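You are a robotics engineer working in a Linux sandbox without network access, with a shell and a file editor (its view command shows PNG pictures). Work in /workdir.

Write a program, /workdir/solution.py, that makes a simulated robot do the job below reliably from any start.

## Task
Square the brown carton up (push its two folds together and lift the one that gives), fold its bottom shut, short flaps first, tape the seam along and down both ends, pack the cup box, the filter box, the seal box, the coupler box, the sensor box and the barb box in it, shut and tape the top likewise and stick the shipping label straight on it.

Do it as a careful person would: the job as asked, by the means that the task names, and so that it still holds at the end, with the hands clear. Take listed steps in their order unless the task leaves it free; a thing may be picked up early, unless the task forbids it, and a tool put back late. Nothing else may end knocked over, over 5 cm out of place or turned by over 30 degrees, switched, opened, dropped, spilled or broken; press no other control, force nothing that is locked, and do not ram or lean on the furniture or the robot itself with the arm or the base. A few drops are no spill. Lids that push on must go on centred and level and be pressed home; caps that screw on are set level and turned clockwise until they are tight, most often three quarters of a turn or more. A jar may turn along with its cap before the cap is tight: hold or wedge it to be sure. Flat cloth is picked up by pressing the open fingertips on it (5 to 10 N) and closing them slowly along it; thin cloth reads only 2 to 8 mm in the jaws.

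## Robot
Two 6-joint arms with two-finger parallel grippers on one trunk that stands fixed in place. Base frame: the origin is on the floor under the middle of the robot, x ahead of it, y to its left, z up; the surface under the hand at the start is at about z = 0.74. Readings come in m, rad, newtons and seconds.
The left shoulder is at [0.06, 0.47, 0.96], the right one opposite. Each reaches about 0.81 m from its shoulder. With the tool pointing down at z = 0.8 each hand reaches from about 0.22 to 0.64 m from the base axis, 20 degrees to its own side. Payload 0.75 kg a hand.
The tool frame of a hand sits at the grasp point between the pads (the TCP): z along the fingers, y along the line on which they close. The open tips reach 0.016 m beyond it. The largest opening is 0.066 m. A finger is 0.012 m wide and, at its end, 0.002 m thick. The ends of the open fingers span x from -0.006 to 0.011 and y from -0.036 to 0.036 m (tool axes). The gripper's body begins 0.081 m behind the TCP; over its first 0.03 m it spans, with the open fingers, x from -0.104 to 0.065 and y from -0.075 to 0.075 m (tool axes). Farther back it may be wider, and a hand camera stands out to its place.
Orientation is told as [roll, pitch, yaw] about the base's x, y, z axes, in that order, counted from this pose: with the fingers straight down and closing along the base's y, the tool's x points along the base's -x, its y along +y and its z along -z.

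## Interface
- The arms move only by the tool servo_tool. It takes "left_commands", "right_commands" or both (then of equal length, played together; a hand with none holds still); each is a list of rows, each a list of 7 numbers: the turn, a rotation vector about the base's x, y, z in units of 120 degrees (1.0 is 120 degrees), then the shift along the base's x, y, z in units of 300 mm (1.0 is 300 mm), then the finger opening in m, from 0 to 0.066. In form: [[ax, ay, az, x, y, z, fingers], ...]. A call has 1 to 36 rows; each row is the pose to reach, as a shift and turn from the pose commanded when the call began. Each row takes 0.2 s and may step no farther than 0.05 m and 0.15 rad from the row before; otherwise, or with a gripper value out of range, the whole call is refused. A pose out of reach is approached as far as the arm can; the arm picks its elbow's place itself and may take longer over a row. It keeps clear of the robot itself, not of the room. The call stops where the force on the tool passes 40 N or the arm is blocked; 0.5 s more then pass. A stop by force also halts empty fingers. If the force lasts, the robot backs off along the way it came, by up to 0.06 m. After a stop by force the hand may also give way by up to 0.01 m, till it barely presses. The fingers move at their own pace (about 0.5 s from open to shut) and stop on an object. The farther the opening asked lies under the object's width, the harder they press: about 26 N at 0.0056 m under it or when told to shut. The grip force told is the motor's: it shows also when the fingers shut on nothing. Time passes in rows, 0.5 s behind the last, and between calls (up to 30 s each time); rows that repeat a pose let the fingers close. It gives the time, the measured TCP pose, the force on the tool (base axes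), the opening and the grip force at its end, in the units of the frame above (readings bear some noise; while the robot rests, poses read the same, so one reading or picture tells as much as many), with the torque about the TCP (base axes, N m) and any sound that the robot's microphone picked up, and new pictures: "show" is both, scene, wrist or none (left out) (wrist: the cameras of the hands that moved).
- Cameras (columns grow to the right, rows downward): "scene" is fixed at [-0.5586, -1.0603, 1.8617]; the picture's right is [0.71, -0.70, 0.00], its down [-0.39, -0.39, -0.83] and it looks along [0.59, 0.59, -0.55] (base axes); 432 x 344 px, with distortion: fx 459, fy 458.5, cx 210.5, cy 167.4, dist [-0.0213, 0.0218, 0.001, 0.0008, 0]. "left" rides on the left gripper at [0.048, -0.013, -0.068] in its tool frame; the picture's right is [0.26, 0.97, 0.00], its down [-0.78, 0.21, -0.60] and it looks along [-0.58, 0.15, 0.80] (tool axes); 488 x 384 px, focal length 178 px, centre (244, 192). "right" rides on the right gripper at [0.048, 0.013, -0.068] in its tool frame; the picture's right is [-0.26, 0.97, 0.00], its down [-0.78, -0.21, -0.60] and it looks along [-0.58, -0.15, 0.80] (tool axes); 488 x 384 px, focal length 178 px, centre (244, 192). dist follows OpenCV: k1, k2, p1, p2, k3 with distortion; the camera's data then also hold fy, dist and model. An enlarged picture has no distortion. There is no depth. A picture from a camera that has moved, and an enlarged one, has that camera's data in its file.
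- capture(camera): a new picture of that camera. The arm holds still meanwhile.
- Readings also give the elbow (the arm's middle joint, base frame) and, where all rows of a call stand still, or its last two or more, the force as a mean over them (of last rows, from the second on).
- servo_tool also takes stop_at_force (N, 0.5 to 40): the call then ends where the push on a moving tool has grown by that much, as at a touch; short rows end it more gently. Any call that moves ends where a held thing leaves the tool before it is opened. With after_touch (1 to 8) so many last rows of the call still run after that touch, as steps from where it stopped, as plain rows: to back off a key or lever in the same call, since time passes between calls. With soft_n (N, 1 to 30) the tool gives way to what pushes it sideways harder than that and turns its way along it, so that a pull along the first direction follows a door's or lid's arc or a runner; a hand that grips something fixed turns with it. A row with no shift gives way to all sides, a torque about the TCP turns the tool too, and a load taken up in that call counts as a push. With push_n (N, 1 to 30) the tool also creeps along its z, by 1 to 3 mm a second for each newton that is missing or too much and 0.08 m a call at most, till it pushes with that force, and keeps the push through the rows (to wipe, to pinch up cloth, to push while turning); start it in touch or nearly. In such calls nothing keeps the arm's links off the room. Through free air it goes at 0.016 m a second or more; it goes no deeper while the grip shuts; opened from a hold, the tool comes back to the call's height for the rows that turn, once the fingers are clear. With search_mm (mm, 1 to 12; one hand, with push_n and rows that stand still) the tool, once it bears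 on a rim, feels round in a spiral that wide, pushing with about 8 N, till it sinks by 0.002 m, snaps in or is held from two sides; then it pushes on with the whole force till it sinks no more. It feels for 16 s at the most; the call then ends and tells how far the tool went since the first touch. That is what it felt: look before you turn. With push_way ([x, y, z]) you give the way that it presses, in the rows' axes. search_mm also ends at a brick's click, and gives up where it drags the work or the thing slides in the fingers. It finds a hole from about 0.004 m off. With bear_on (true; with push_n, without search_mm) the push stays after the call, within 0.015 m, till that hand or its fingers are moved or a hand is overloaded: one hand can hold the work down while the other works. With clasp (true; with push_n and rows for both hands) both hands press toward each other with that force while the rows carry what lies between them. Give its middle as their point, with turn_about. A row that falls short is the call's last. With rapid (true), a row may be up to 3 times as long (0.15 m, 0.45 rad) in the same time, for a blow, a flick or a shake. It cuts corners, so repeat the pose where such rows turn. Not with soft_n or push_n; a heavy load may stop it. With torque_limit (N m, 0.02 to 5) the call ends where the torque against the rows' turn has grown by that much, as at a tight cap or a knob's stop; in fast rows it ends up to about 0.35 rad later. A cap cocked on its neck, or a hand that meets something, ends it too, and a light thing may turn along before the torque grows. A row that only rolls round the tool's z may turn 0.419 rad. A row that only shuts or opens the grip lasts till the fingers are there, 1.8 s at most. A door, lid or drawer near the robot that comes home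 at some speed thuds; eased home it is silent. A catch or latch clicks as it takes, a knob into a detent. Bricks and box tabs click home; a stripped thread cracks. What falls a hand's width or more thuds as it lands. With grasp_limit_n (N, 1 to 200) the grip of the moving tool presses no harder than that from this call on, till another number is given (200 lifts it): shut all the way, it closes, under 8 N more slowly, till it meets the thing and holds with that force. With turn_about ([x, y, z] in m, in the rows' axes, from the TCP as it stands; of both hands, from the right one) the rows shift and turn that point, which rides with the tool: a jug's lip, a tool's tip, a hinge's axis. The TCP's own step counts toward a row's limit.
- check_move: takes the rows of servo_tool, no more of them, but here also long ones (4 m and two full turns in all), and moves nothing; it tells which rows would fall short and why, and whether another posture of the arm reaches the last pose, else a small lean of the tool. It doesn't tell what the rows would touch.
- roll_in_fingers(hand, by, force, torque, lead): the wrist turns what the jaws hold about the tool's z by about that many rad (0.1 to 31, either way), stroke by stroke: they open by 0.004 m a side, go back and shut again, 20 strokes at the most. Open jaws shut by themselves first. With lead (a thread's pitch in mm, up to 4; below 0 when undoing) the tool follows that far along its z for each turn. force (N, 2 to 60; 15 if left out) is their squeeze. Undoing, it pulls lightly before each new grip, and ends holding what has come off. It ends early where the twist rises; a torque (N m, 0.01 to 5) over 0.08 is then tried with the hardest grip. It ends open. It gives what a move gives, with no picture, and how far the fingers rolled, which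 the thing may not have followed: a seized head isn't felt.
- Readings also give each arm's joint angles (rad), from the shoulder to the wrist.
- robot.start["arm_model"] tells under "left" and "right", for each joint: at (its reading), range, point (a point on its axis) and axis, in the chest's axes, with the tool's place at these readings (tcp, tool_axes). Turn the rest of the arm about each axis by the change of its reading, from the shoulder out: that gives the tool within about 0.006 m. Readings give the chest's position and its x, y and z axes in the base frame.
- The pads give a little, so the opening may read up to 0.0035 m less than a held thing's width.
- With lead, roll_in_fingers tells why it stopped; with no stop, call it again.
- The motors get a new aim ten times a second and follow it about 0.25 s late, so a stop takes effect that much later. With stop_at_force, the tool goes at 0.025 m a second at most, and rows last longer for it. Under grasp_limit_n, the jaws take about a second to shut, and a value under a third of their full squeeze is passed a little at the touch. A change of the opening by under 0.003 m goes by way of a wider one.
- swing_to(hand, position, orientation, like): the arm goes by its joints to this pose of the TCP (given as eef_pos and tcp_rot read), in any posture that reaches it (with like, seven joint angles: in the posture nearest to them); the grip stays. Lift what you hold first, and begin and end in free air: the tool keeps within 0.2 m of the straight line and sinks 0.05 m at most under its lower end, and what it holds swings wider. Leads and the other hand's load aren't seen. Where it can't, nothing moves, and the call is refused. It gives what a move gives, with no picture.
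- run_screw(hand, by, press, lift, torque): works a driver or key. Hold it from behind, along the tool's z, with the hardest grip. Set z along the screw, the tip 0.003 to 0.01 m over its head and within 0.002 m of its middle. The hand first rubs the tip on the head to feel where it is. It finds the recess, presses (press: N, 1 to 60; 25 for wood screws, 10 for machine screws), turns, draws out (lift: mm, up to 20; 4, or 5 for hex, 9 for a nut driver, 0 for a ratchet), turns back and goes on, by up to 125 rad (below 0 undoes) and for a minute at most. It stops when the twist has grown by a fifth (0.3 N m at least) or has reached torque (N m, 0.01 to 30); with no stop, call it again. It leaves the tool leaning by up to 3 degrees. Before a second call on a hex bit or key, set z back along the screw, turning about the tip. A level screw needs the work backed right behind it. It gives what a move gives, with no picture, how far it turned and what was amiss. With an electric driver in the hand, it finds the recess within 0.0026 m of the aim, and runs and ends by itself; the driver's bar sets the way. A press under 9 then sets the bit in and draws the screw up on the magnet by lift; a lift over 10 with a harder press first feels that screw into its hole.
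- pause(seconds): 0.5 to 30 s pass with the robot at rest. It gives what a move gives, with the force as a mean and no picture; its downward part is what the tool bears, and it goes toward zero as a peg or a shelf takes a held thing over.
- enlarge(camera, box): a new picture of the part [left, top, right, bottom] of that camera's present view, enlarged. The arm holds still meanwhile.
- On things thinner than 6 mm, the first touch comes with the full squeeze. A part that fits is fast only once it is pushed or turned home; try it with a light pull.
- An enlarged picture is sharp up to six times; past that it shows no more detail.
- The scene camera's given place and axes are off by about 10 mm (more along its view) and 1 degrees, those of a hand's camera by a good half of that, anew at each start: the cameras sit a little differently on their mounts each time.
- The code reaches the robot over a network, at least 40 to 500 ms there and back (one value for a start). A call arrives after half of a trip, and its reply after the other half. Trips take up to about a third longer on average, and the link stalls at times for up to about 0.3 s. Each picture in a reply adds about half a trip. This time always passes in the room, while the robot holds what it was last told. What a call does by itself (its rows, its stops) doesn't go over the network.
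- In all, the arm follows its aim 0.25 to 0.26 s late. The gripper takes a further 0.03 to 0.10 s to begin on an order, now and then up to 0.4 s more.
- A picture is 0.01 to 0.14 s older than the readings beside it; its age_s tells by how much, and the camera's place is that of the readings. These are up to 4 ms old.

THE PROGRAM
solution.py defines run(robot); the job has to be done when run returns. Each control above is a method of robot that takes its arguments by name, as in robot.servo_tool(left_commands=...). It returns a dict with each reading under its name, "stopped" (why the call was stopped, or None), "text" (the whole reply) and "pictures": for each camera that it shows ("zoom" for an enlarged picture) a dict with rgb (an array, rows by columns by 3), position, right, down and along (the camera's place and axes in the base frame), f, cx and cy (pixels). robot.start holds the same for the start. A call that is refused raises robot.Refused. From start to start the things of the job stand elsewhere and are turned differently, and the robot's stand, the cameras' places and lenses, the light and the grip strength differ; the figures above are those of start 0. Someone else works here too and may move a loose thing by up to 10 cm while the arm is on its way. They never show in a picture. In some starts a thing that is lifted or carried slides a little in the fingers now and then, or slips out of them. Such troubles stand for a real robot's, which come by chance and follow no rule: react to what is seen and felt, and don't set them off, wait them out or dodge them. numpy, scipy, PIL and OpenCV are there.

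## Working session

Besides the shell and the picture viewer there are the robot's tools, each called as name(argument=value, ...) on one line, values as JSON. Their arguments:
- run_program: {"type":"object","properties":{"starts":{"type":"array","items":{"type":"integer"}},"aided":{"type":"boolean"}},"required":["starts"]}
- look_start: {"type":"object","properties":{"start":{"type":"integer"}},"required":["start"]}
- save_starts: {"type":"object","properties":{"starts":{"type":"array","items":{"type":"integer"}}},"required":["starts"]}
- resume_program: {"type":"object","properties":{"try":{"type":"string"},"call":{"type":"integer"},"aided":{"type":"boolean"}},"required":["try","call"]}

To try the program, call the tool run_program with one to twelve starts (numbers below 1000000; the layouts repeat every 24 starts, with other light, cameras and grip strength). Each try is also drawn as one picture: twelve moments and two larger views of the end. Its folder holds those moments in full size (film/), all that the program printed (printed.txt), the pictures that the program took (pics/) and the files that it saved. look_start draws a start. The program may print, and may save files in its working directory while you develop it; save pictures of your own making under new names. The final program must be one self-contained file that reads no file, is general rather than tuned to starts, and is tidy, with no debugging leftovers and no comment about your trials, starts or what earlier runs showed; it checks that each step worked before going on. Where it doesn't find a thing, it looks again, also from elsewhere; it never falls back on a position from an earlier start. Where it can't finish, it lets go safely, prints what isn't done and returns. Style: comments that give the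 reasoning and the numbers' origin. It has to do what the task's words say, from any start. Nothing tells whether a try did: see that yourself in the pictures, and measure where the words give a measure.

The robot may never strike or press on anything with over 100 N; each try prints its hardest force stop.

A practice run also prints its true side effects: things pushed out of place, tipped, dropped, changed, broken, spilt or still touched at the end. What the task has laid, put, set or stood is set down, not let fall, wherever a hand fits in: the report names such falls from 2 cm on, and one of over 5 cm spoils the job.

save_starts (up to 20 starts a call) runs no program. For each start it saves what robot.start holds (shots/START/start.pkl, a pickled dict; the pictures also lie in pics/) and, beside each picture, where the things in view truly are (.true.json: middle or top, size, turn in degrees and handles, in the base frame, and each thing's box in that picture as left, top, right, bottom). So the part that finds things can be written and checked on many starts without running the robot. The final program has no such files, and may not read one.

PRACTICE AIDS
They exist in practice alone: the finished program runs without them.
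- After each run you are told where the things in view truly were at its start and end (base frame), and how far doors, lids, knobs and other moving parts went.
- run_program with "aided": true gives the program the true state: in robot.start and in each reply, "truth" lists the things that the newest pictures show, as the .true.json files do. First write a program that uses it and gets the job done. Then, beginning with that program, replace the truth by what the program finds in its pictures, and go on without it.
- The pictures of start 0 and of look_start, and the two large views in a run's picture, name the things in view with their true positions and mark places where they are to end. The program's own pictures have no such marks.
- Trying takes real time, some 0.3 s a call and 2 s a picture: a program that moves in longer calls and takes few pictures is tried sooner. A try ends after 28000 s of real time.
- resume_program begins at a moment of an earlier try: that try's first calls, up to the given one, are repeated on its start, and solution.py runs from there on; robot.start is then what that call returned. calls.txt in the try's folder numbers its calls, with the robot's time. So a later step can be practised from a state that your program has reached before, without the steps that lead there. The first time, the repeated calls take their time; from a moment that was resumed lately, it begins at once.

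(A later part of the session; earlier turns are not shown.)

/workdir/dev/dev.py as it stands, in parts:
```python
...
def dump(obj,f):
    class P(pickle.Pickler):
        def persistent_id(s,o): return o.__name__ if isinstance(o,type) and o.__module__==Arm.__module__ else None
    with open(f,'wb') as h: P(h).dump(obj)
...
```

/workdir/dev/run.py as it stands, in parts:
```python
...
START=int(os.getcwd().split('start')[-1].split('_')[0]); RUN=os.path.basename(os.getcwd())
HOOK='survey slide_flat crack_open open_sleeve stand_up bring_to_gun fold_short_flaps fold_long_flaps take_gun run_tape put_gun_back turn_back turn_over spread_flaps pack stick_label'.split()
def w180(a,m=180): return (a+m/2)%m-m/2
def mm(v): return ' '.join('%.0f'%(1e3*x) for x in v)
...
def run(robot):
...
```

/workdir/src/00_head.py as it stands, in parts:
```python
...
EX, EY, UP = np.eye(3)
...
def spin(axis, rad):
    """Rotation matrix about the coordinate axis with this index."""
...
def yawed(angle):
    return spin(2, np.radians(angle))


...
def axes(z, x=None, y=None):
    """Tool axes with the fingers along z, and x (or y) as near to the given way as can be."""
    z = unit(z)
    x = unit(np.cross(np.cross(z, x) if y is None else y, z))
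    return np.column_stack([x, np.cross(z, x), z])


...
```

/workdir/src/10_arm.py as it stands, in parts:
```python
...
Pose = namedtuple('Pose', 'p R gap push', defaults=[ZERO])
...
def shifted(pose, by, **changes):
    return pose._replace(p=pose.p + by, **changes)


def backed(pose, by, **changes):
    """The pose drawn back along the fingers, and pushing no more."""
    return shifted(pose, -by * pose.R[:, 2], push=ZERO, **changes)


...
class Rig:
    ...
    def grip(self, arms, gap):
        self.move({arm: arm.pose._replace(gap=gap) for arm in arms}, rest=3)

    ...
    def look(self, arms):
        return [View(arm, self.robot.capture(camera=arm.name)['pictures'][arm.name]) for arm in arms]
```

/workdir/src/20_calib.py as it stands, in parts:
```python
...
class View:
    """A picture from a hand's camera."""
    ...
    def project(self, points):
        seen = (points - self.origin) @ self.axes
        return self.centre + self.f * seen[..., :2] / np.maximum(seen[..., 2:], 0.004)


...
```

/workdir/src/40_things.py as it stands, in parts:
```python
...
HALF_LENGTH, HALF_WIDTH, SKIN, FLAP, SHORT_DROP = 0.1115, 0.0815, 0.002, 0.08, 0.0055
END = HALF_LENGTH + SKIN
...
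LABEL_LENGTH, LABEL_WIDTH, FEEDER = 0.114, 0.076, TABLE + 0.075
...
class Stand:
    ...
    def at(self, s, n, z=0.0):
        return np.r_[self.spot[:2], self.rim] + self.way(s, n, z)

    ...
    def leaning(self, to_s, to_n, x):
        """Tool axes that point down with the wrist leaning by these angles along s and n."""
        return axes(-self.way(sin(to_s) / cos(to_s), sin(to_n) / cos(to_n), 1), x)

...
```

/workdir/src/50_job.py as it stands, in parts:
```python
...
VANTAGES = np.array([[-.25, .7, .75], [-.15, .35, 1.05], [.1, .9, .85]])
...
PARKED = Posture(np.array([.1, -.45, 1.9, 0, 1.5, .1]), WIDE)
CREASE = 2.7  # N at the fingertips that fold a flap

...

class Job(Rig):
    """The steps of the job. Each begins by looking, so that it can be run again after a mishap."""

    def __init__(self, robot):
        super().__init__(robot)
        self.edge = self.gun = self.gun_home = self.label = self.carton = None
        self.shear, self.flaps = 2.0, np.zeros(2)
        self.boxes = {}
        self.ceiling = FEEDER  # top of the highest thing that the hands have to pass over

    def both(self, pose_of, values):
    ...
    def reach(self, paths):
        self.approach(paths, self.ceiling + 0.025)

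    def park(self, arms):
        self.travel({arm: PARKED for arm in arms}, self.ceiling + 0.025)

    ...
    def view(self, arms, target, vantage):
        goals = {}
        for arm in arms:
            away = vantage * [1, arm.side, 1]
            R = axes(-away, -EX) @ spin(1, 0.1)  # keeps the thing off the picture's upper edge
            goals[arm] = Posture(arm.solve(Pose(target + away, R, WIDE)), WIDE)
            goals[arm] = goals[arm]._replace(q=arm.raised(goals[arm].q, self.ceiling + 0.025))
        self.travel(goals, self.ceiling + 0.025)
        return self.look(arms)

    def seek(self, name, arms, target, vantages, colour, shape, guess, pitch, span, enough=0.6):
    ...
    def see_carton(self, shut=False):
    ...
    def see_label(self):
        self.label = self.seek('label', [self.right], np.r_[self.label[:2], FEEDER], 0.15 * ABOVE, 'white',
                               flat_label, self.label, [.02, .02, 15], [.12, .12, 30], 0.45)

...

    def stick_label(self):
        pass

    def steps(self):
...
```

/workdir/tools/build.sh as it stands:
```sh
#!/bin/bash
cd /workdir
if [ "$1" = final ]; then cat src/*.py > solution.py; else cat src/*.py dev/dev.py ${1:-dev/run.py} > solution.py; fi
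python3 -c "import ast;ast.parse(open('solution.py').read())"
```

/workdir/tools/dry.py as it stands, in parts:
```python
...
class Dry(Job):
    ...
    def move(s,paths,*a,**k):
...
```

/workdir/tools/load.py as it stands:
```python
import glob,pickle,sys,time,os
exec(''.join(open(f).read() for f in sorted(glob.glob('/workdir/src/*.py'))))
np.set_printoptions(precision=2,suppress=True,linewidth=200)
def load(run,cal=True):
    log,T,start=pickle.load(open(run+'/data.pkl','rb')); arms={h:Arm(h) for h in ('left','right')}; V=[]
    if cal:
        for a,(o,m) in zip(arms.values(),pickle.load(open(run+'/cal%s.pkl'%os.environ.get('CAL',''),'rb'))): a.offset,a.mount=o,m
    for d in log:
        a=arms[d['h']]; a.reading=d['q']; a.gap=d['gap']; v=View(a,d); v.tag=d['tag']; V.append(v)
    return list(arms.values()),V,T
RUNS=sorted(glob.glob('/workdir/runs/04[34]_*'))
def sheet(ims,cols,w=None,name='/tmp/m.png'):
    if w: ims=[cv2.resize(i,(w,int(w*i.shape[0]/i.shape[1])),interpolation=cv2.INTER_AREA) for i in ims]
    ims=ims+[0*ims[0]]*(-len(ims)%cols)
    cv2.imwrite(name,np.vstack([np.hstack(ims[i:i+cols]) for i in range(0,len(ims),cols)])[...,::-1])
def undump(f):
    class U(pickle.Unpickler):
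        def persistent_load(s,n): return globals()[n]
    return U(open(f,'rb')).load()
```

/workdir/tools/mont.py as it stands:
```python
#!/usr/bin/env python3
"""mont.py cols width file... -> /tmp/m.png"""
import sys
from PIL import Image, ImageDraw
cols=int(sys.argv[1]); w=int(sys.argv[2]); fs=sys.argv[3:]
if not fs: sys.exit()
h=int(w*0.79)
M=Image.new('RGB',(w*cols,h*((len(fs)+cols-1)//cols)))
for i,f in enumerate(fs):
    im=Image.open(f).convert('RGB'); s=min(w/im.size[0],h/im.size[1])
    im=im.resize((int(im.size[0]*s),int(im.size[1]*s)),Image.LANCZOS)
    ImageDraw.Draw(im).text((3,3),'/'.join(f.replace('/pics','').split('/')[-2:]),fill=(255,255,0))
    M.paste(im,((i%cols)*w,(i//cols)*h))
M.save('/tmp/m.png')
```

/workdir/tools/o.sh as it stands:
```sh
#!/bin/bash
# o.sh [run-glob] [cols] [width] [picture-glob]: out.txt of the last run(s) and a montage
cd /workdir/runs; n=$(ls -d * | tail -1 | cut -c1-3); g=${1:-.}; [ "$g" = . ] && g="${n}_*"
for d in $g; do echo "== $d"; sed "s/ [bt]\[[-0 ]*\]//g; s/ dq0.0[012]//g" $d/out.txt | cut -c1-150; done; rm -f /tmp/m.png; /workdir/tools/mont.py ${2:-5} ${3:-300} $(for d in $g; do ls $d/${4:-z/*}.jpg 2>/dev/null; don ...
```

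View /workdir/runs/057_start20/film.png

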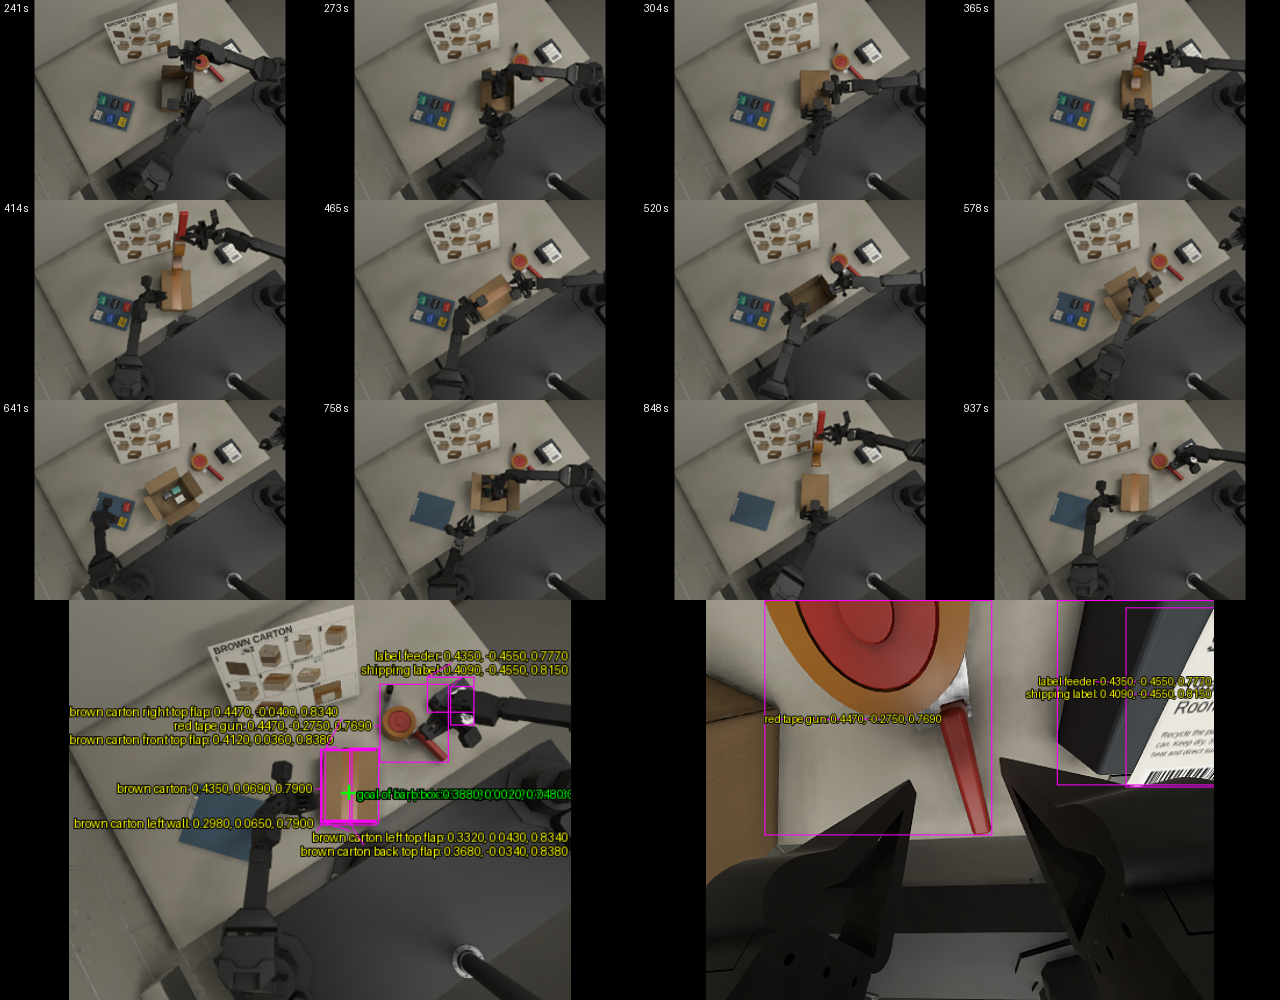

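```bash
cd /workdir && python3 - <<'E'
import re
p='src/50_job.py'; s=open(p).read()
s=s.replace('''    def stick_label(self):
        pass
''','''    def take_label(self):
        right = self.right
        self.see_label()
        middle, yaw = np.r_[self.label[:2], FEEDER], self.label[2]
        pinch = on_label(middle, yaw, 12, 0.03)
        self.reach({right: [shifted(backed(pinch, 0.04), 0.09 * UP), pinch]})
        self.move({right: [backed(pinch, 0.04), pinch]}, 0.012)
        self.grip([right], 0)
        self.move({right: [on_label(middle + yawed(yaw) @ by, yaw, 12) for by in PEEL]}, 0.004)
        self.move({right: shifted(right.pose, 0.12 * UP)}, 0.015)

    def lay_label(self):
        c, left, right = self.carton, self.left, self.right
        middle, yaw = c.at(0, LABEL_ASIDE, SKIN), c.spot[2] - 180
        way = [on_label(middle + c.way(-ahead, 0, up), yaw, 30)
               for ahead, up in ((.028, .1), (.028, .058), (.012, .04), (.003, .02), (0, .006))]
        self.reach({right: way})
        self.move({right: way}, 0.005)
        press = Pose(c.at(-0.035, LABEL_ASIDE, SKIN), c.leaning(20, 35, c.s), 0)
        self.reach({left: [backed(press, 0.07), press]})
        self.move({left: [press, press._replace(push=-8 * UP)]}, 0.01, rest=2)
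        self.grip([right], 0.012)
        self.move({right: shifted(right.pose, c.way(0.04, -0.04, 0.01))}, 0.004)

    def stick_label(self):
        self.see_carton(shut=True)
        self.take_label()
        self.lay_label()
''')
s=s.replace('''

class Job(Rig):''','''

def on_label(middle, yaw, tilt, gap=0.0):
    """The right fingers on the near right corner of a label whose near third is bent up by tilt.

    They come from the side, as the wrist would be too near the shoulder in line with the label.
    """
    bend = spin(1, np.radians(tilt))
    corner = bend @ [-0.025, -0.022, 0] - LABEL_LENGTH / 6 * EX
    return Pose(middle + yawed(yaw) @ corner, yawed(yaw) @ bend @ axes(yawed(55)[:, 0], y=UP), gap)


class Job(Rig):''')
s=s.replace('''CREASE = 2.7 ''','''LABEL_ASIDE = -0.037
PEEL = np.array([[-.03, 0, .003], [-.04, 0, .02]])
CREASE = 2.7 ''')
s=s.replace("middle, yaw = np.r_[self.label[:2], FEEDER], self.label[2]","middle, yaw = np.r_[self.label[:2], FEEDER - 0.005], self.label[2]")
open(p,'w').write(s)
p='dev/run.py'; s=open(p).read()
s=s.replace("pack stick_label'","pack take_label lay_label stick_label'")
open(p,'w').write(s)
E
python3 tools/dry.py label; cat > dev/cfg.py <<'E'
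plan='rest(16)'; loud=1; fine=('take_label','lay_label'); chunk=5
E
tools/build.sh
```

```text
stick_label.take_label:623  r feeder 8 fing @7 x1 | r platform 5 fore @11 x1
stick_label.take_label:624  r feeder 5 fing @7 x12
stick_label.take_label:625  r platform -2 body @11 x1
stick_label.lay_label:639  r platform -5 rail @8 x9
12 layouts, time 892.0
```

resume_program(try="057_start20", call=411, aided=true)

```text
start 20: the program ran to its end; ended at 1003 s after 69 calls; force stops 0; side effects: ship label is still touched; picture: runs/058_start20/film.png
truly, at the start (base frame, m): brown carton middle [0.409, 0.059, 0.742], turned -74.0 degrees; cup box middle [0.599, 0.407, 0.765], turned 135.0 degrees; brown carton inside top [0.369, 0.047, 0.823], turned -74.0 degrees; filter box middle [0.535, 0.478, 0.765], turned 128.0 degrees; seal box middle [0.539, 0.354, 0.765], turned 130.0 degrees; coupler box middle [0.475, 0.425, 0.765], turned 137.0 degrees; sensor box middle [0.479, 0.3, 0.765], turned 136.0 degrees; barb box middle [0.416, 0.372, 0.765], turned 129.0 degrees; shipping label middle [0.409, -0.455, 0.815], turned -89.0 degrees; brown carton front bottom flap middle [0.324, 0.034, 0.742], turned to 0.0 degrees (shut 90.0, open 0.0); brown carton left bottom flap middle [0.319, 0.064, 0.748], turned to 0.0 degrees (shut 90.0, open 0.0); brown carton back bottom flap middle [0.369, -0.119, 0.751], turned to 0.0 degrees (shut 90.0, open 0.0); brown carton left wall middle [0.401, 0.088, 0.748], turned to 2.0 degrees (shut 90.0, open 0.0); brown carton back wall middle [0.454, -0.094, 0.751], turned to 178.0 degrees (shut 90.0, open 0.0); parts board middle [0.513, 0.395, 0.744], turned 132.0 degrees; brown carton left top flap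 middle [0.482, 0.112, 0.748], turned to 0.0 degrees (shut 90.0, open 0.0)
truly, at the end (base frame, m): brown carton middle [0.435, 0.07, 0.79], turned -35.0 degrees; barb box middle [0.312, 0.018, 0.765], turned 142.0 degrees; shipping label middle [0.373, -0.031, 0.849], turned -124.0 degrees; brown carton back top flap middle [0.368, -0.033, 0.838], turned to 90.1 degrees (shut 90.0, open 0.0); brown carton right top flap middle [0.448, -0.04, 0.834], turned to 89.8 degrees (shut 90.0, open 0.0); brown carton front top flap middle [0.412, 0.036, 0.838], turned to 90.1 degrees (shut 90.0, open 0.0); brown carton left top flap middle [0.332, 0.043, 0.834], turned to 89.8 degrees (shut 90.0, open 0.0); brown carton back wall middle [0.344, -0.066, 0.79], turned to 91.4 degrees (shut 90.0, open 0.0); brown carton right wall middle [0.481, -0.063, 0.79], turned to 88.6 degrees (shut 90.0, open 0.0); brown carton left wall middle [0.298, 0.066, 0.79], turned to 88.6 degrees (shut 90.0, open 0.0); red tape gun middle [0.447, -0.275, 0.769], turned 10.0 degrees; leaflet middle [0.791, -0.039, 0.873], turned -105.0 degrees; label feeder middle [0.435, -0.455, 0.777], turned -89.0 degrees
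truly, parts that move: brown carton front bottom flap turns from 90 (shut) to 0 (open) degrees: 0 at the start, 0 to 90 on the way, 90 at the end; brown carton left bottom flap turns from 90 (shut) to 0 (open) degrees: 0 at the start, 0 to 89.7 on the way, 89.7 at the end; brown carton back bottom flap turns from 90 (shut) to 0 (open) degrees: 0 at the start, 0 to 90 on the way, 90 at the end; brown carton left wall turns from 90 (shut) to 0 (open) degrees: 2 at the start, 2 to 88.6 on the way, 88.6 at the end; brown carton back wall turns from 90 (shut) to 0 (open) degrees: 178 at the start, 91.4 to 178 on the way, 91.4 at the end; brown carton left top flap turns from 90 (shut) to 0 (open) degrees: 0 at the start, -33 to 94.3 on the way, 89.8 at the end; brown carton back top flap turns from 90 (shut) to 0 (open) degrees: -42.2 at the start, -42.2 to 90.3 on the way, 90.1 at the end; brown carton front top flap turns from 90 (shut) to 0 (open) degrees: -44.7 at the start, -45.9 to 90.3 on the way, 90.1 at the end
```

```bash
cd /workdir && tools/o.sh . 5 300 | sed 's/carton 435.*//' 
```

```text
== 058_start20
resumed 412 dt -0.1 dq 0.001
   see carton: 390 -4 [144.] q0.89
   see label: 398 -460 [-1.] q0.72 err -11 -5 -2°
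    [420] take_label:622 r 1 -1 3 g30 
    [422] take_label:622 r 1 -0 1 g30 
    [424] take_label:622 r -1 0 3 g30 
    [426] take_label:623 r 0 -1 1 g30 
    [428] take_label:623 r 0 -0 1 g30 
    [430] take_label:623 r -0 -1 2 g30 
    [432] take_label:624 r -0 -0 4 g0 
    [434] take_label:625 r 1 -1 2 g0 
    [436] take_label:625 r 0 0 1 g0 
    [438] take_label:625 r -0 0 2 g0 
    [440] take_label:626 r -1 0 1 g0 
    [442] take_label:626 r -1 0 2 g0 
[443] 972s take_label 
    [445] lay_label:633 r -0 2 3 g0 
    [447] lay_label:633 r -0 1 2 g0 
    [449] lay_label:633 r -1 2 0 g0 
    [451] lay_label:633 r -0 1 2 g0 
    [453] lay_label:633 r 2 1 1 g0 
    [455] lay_label:634 r 0 0 2 g0 
    [457] lay_label:634 r -0 1 3 g0 
    [459] lay_label:634 r 0 1 3 g0 
    [461] lay_label:634 r 1 0 3 g0 
    [463] lay_label:634 r 2 0 2 g0 
    [465] lay_label:636 l -0 0 -0 g0 
    [467] lay_label:636 l -0 -1 -0 g0 
    [469] lay_label:637 l 0 0 0 g0 
    [471] lay_label:637 l 1 -1 4 g0 
    [473] lay_label:638 r 2 1 3 g12 
    [475] lay_label:639 r 9 1 0 g12 
    [477] lay_label:639 r 27 4 -3 dq0.07 g12 
    [479] lay_label:639 r 46 7 -6 dq0.13 g12 
[480] 1002s lay_label 
[481] 1002s stick_label 
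real 129s
```

View /tmp/m.png

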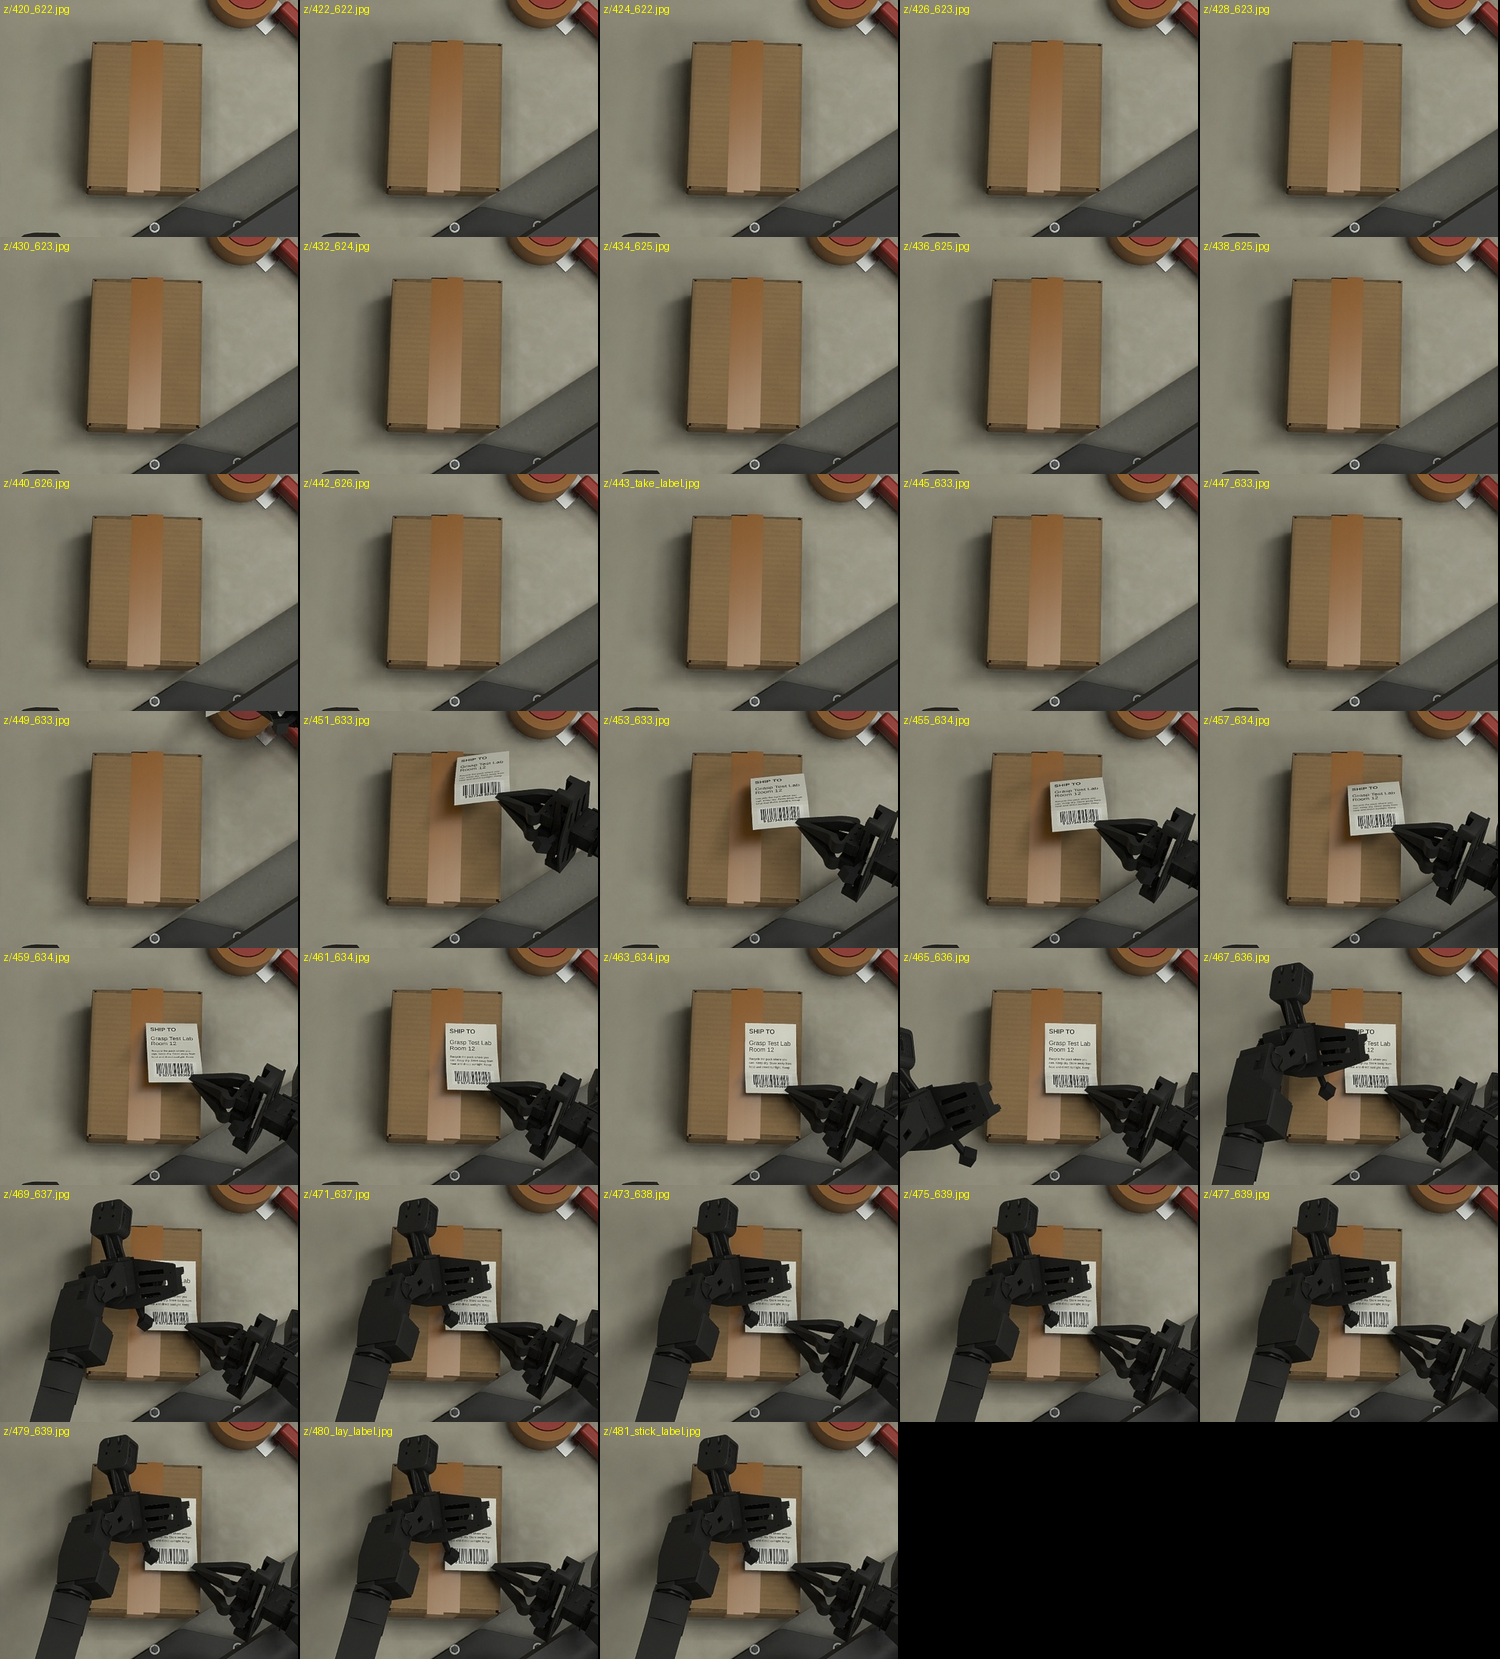

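```bash
cd /workdir && python3 - <<'E'
p='src/50_job.py'; s=open(p).read()
a=s.index("    def lay_label"); b=s.index("    def stick_label")
s=s[:a]+'''    def lay_label(self):
        c, left, right = self.carton, self.left, self.right
        middle, yaw = c.at(*LABEL_SPOT, SKIN), c.spot[2] - 180
        way = [on_label(middle + c.way(-ahead, 0, up), yaw, 36)
               for ahead, up in ((.028, .1), (.028, .058), (.012, .04), (.003, .02), (0, .004))]
        self.reach({right: way})
        self.move({right: way}, 0.005)
        press = Pose(middle - 0.025 * c.s, c.leaning(20, 35, c.s), 0)
        self.reach({left: [backed(press, 0.07), press]})
        self.move({left: [press, press._replace(push=-8 * UP)]}, 0.01, rest=2)
        self.grip([right], 0.012)
        self.move({right: [shifted(right.pose, c.way(*by)) for by in ((.02, -.02, .012), (.028, -.028, .03))]}, 0.004)

'''+s[b:]
s=s.replace("LABEL_ASIDE = -0.037","LABEL_SPOT = -0.025, -0.036")
open(p,'w').write(s)
E
python3 tools/dry.py label; tools/mont.py 3 488 runs/058_start20/v/*.jpg
```

```text
stick_label.take_label:623  r feeder 8 fing @7 x1 | r platform 5 fore @11 x1
stick_label.take_label:624  r feeder 5 fing @7 x12
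stick_label.take_label:625  r platform -2 body @11 x1
stick_label.lay_label:637  l IKdeg -13 q12 @5 x1
12 layouts, time 892.0
```

View /tmp/m.png

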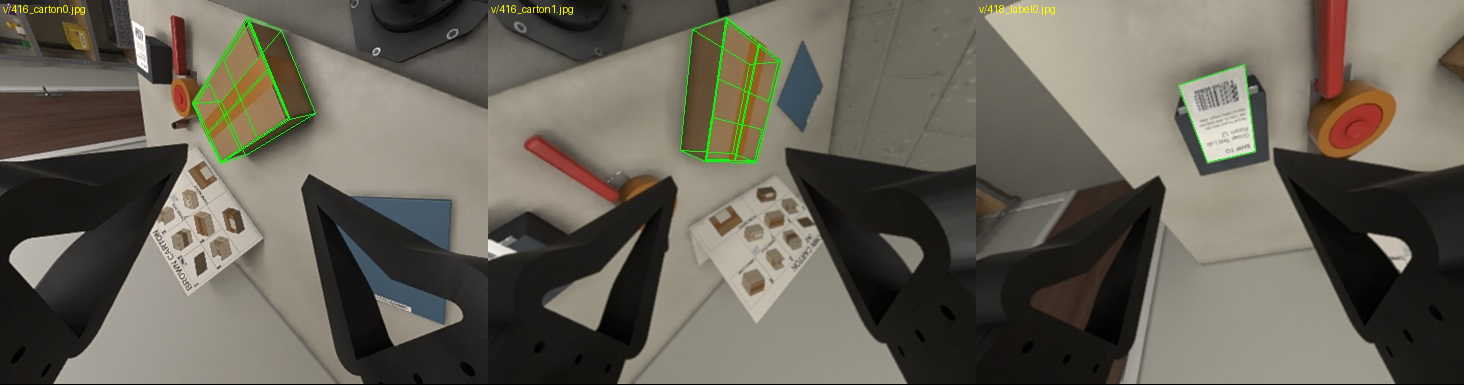

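```bash
cd /workdir && python3 - <<'E'
p='src/50_job.py'; s=open(p).read()
s=s.replace('''(.028, -.028, .03))]}, 0.004)
''','''(.028, -.028, .03))]}, 0.004)
        self.move({left: [backed(left.pose, 0), backed(left.pose, 0.07)]}, 0.012)
        self.park([left])

    def press_label(self):
        c, right = self.carton, self.right
        dabs = []
        for s, n in itertools.product((-.019, 0, .019), (-.027, -.009, .009, .027)):
            dab = Pose(c.at(*LABEL_SPOT, SKIN) + c.way(s, n), c.leaning(0, -12, -c.n), 0.055)
            dabs += [shifted(dab, 0.012 * UP), dab, *[dab._replace(push=-12 * UP)] * 3, dab, shifted(dab, 0.012 * UP)]
        self.reach({right: [shifted(dabs[0], 0.04 * UP), dabs[-1]]})
        self.move({right: dabs}, 0.012)
        self.move({right: backed(right.pose, 0.06)})
''')
s=s.replace('''        self.lay_label()
''','''        self.lay_label()
        self.press_label()
''')
open(p,'w').write(s)
p='dev/run.py'; s=open(p).read()
s=s.replace("lay_label stick_label'","lay_label press_label stick_label'")
s=s.replace("""    return s
def keep""","""    if 'shipping label' in T and T['shipping label']['centre'][1]>-.33: t=T['shipping label']; s+=' label %s y%.0f t%.0f %s'%(mm(t['centre']),t['yaw'],t['tilt'],t['foot_top_z'])
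    return s
def closeup(job,arm,c,half,tag=''):
    v=job.look([arm])[0]; u=v.project(c); h=half*v.f/((c-v.origin)@v.axes[:,2])
    r=job.robot.enlarge(camera=arm.name,box=[int(max(0,u[0]-h)),int(max(0,u[1]-h*.8)),int(min(488,u[0]+h)),int(min(384,u[1]+h*.8))])
    p=r['pictures']['zoom']; os.makedirs('c',exist_ok=True); cv2.imwrite('c/%03d_%s.jpg'%(job.robot.n,tag),p['rgb'][...,::-1].copy()); dump((View(arm,p),v,job.carton),'c/%03d_%s.pkl'%(job.robot.n,tag))
    print('closeup',p['rgb'].shape,p['f'],p['cx'],p['cy'],u.round(),np.round(p['along']@v.axes,2))
def keep""")
open(p,'w').write(s)
E
cat > dev/cfg.py <<'E'
plan='''
c=job.carton
job.view([job.left],c.at(END,0,-.02),np.array([-.13,.13,.1])); closeup(job,job.left,c.at(END,0,-.02),.1,'leftend')
job.view([job.right],c.at(-END,0,-.02),np.array([0,.17,.1])); closeup(job,job.right,c.at(-END,0,-.02),.1,'rightend')
rest(16)
job.view([job.right],c.at(0,0,0),.2*VANTAGES[1]); closeup(job,job.right,c.at(0,0,0),.16,'top')
job.park(job.arms)
'''
E
tools/build.sh
```

```text
(no output)
```

resume_program(try="057_start20", call=411, aided=true)

```text
start 20: the program ran to its end; ended at 1091 s after 47 calls; force stops 0; side effects: none; picture: runs/059_start20/film.png
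truly, at the start (base frame, m): brown carton middle [0.409, 0.059, 0.742], turned -74.0 degrees; cup box middle [0.599, 0.407, 0.765], turned 135.0 degrees; brown carton inside top [0.369, 0.047, 0.823], turned -74.0 degrees; filter box middle [0.535, 0.478, 0.765], turned 128.0 degrees; seal box middle [0.539, 0.354, 0.765], turned 130.0 degrees; coupler box middle [0.475, 0.425, 0.765], turned 137.0 degrees; sensor box middle [0.479, 0.3, 0.765], turned 136.0 degrees; barb box middle [0.416, 0.372, 0.765], turned 129.0 degrees; shipping label middle [0.409, -0.455, 0.815], turned -89.0 degrees; brown carton front bottom flap middle [0.324, 0.034, 0.742], turned to 0.0 degrees (shut 90.0, open 0.0); brown carton left bottom flap middle [0.319, 0.064, 0.748], turned to 0.0 degrees (shut 90.0, open 0.0); brown carton back bottom flap middle [0.369, -0.119, 0.751], turned to 0.0 degrees (shut 90.0, open 0.0); brown carton left wall middle [0.401, 0.088, 0.748], turned to 2.0 degrees (shut 90.0, open 0.0); brown carton back wall middle [0.454, -0.094, 0.751], turned to 178.0 degrees (shut 90.0, open 0.0); parts board middle [0.513, 0.395, 0.744], turned 132.0 degrees; brown carton left top flap middle [0.482, 0.112, 0.748], turned to 0.0 degrees (shut 90.0, open 0.0)
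truly, at the end (base frame, m): brown carton middle [0.435, 0.076, 0.79], turned -33.0 degrees; shipping label middle [0.395, -0.04, 0.84], turned -123.0 degrees; label feeder middle [0.435, -0.455, 0.777], turned -89.0 degrees; red tape gun middle [0.447, -0.275, 0.769], turned 10.0 degrees; parts board middle [0.513, 0.395, 0.744], turned 132.0 degrees
truly, parts that move: brown carton front bottom flap turns from 90 (shut) to 0 (open) degrees: 0 at the start, 0 to 90 on the way, 90 at the end; brown carton left bottom flap turns from 90 (shut) to 0 (open) degrees: 0 at the start, 0 to 89.7 on the way, 89.7 at the end; brown carton back bottom flap turns from 90 (shut) to 0 (open) degrees: 0 at the start, 0 to 0 on the way, 0 at the end; brown carton left wall turns from 90 (shut) to 0 (open) degrees: 2 at the start, 2 to 88.6 on the way, 88.6 at the end; brown carton back wall turns from 90 (shut) to 0 (open) degrees: 178 at the start, 91.4 to 178 on the way, 91.4 at the end; brown carton left top flap turns from 90 (shut) to 0 (open) degrees: 0 at the start, 0 to 89.9 on the way, 89.8 at the end; brown carton front top flap turns from 90 (shut) to 0 (open) degrees: 90.2 at the start, 90 to 90.2 on the way, 90 at the end; brown carton back top flap turns from 90 (shut) to 0 (open) degrees: 90.1 at the start, 90 to 90.1 on the way, 90.1 at the end
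```

```bash
cd /workdir && tools/o.sh . 4 400 '[cz]/*' | sed 's/carton 435.*sq..//' 
```

```text
== 059_start20
resumed 412 dt -0.1 dq 0.001
closeup (384, 488, 3) 671.8 255.3 478.1 [242. 117.] [0.05 0.06 1.  ]
closeup (384, 488, 3) 652.6 242.2 464.5 [245. 118.] [ 0.01 -0.01  1.  ]
   see carton: 389 -4 [144.] q0.89
[434] 995s take_label 
[443] 1026s lay_label carton 434 72 790 y-34 t90 t[90 90 90 90] sq89 label 392 -43 840 y-124 t0 [0.84, 0.841]
[453] 1083s press_label  label 395 -40 840 y-123 t0 [0.84, 0.84]
[454] 1083s stick_label  label 395 -40 840 y-123 t0 [0.84, 0.84]
closeup (384, 488, 3) 439.3 237.8 379.1 [247. 116.] [0.08 0.05 1.  ]
real 164s
```

View /tmp/m.png

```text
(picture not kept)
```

```bash
cd /workdir && ls runs | tail -3 && sed -n '/the label$/,$p' src/50_job.py && cat tools/load.py tools/lay.py
```

```text
057_start20
058_start20
059_start20
    # ------------------------------------------------------------ the label

    def take_label(self):
        right = self.right
        self.see_label()
        middle, yaw = np.r_[self.label[:2], FEEDER - 0.005], self.label[2]
        pinch = on_label(middle, yaw, 12, 0.03)
        self.reach({right: [shifted(backed(pinch, 0.04), 0.09 * UP), pinch]})
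        self.move({right: [backed(pinch, 0.04), pinch]}, 0.012)
        self.grip([right], 0)
        self.move({right: [on_label(middle + yawed(yaw) @ by, yaw, 12) for by in PEEL]}, 0.004)
        self.move({right: shifted(right.pose, 0.12 * UP)}, 0.015)

    def lay_label(self):
        c, left, right = self.carton, self.left, self.right
        middle, yaw = c.at(*LABEL_SPOT, SKIN), c.spot[2] - 180
        way = [on_label(middle + c.way(-ahead, 0, up), yaw, 36)
               for ahead, up in ((.028, .1), (.028, .058), (.012, .04), (.003, .02), (0, .004))]
        self.reach({right: way})
        self.move({right: way}, 0.005)
        press = Pose(middle - 0.025 * c.s, c.leaning(20, 35, c.s), 0)
        self.reach({left: [backed(press, 0.07), press]})
        self.move({left: [press, press._replace(push=-8 * UP)]}, 0.01, rest=2)
        self.grip([right], 0.012)
        self.move({right: [shifted(right.pose, c.way(*by)) for by in ((.02, -.02, .012), (.028, -.028, .03))]}, 0.004)
        self.move({left: [backed(left.pose, 0), backed(left.pose, 0.07)]}, 0.012)
        self.park([left])

    def press_label(self):
        c, right = self.carton, self.right
        dabs = []
        for s, n in itertools.product((-.019, 0, .019), (-.027, -.009, .009, .027)):
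            dab = Pose(c.at(*LABEL_SPOT, SKIN) + c.way(s, n), c.leaning(0, -12, -c.n), 0.055)
            dabs += [shifted(dab, 0.012 * UP), dab, *[dab._replace(push=-12 * UP)] * 3, dab, shifted(dab, 0.012 * UP)]
        self.reach({right: [shifted(dabs[0], 0.04 * UP), dabs[-1]]})
        self.move({right: dabs}, 0.012)
        self.move({right: backed(right.pose, 0.06)})

    def stick_label(self):
        self.see_carton(shut=True)
        self.take_label()
        self.lay_label()
        self.press_label()

    def steps(self):
        return [('look over the table', self.survey), ('square the carton up', self.square_up),
                ('stand it bottom up', self.stand_up), ('bring it to the gun', self.bring_to_gun),
                ('shut and tape the bottom', self.shut_and_tape), ('bring it between the arms', self.turn_back),
                ('turn it over', self.turn_over), ('spread the top flaps', self.spread_flaps),
                *[('pack the %s box' % name, lambda name=name: self.pack(name)) for name in BOXES],
                ('bring it to the gun again', self.bring_to_gun), ('shut and tape the top', self.shut_and_tape),
                ('stick the label on', self.stick_label)]


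import glob,pickle,sys,time,os
exec(''.join(open(f).read() for f in sorted(glob.glob('/workdir/src/*.py'))))
np.set_printoptions(precision=2,suppress=True,linewidth=200)
def load(run,cal=True):
    log,T,start=pickle.load(open(run+'/data.pkl','rb')); arms={h:Arm(h) for h in ('left','right')}; V=[]
    if cal:
        for a,(o,m) in zip(arms.values(),pickle.load(open(run+'/cal%s.pkl'%os.environ.get('CAL',''),'rb'))): a.offset,a.mount=o,m
    for d in log:
        a=arms[d['h']]; a.reading=d['q']; a.gap=d['gap']; v=View(a,d); v.tag=d['tag']; V.append(v)
    return list(arms.values()),V,T
RUNS=sorted(glob.glob('/workdir/runs/04[34]_*'))
def sheet(ims,cols,w=None,name='/tmp/m.png'):
    if w: ims=[cv2.resize(i,(w,int(w*i.shape[0]/i.shape[1])),interpolation=cv2.INTER_AREA) for i in ims]
    ims=ims+[0*ims[0]]*(-len(ims)%cols)
    cv2.imwrite(name,np.vstack([np.hstack(ims[i:i+cols]) for i in range(0,len(ims),cols)])[...,::-1])
def undump(f):
    class U(pickle.Unpickler):
        def persistent_load(s,n): return globals()[n]
    return U(open(f,'rb')).load()
import json,glob,numpy as np,pickle
L={}
for s in range(24):
    T={}
    for f in glob.glob('/workdir/shots/%d/pics/*.true.json'%s):
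        for t in json.load(open(f))['things']: T[t['name']]=t
    L[s]=T
    def f(n,k='centre'):
        return '%.2f %5.2f %4d'%(T[n][k][0],T[n][k][1],T[n]['yaw']) if n in T else '      -        '
    bx=[T[n]['centre'] for n in T if n.endswith(' box')]
    print('%2d'%s,'in',f('brown carton inside','top'),'| gun',f('red tape gun'),'| board',f('parts board'),'| lab',f('shipping label'),'| minbox y %.2f'%min([b[1] for b in bx]+[9]),len(bx))
pickle.dump(L,open('/workdir/lay.pkl','wb'))
```

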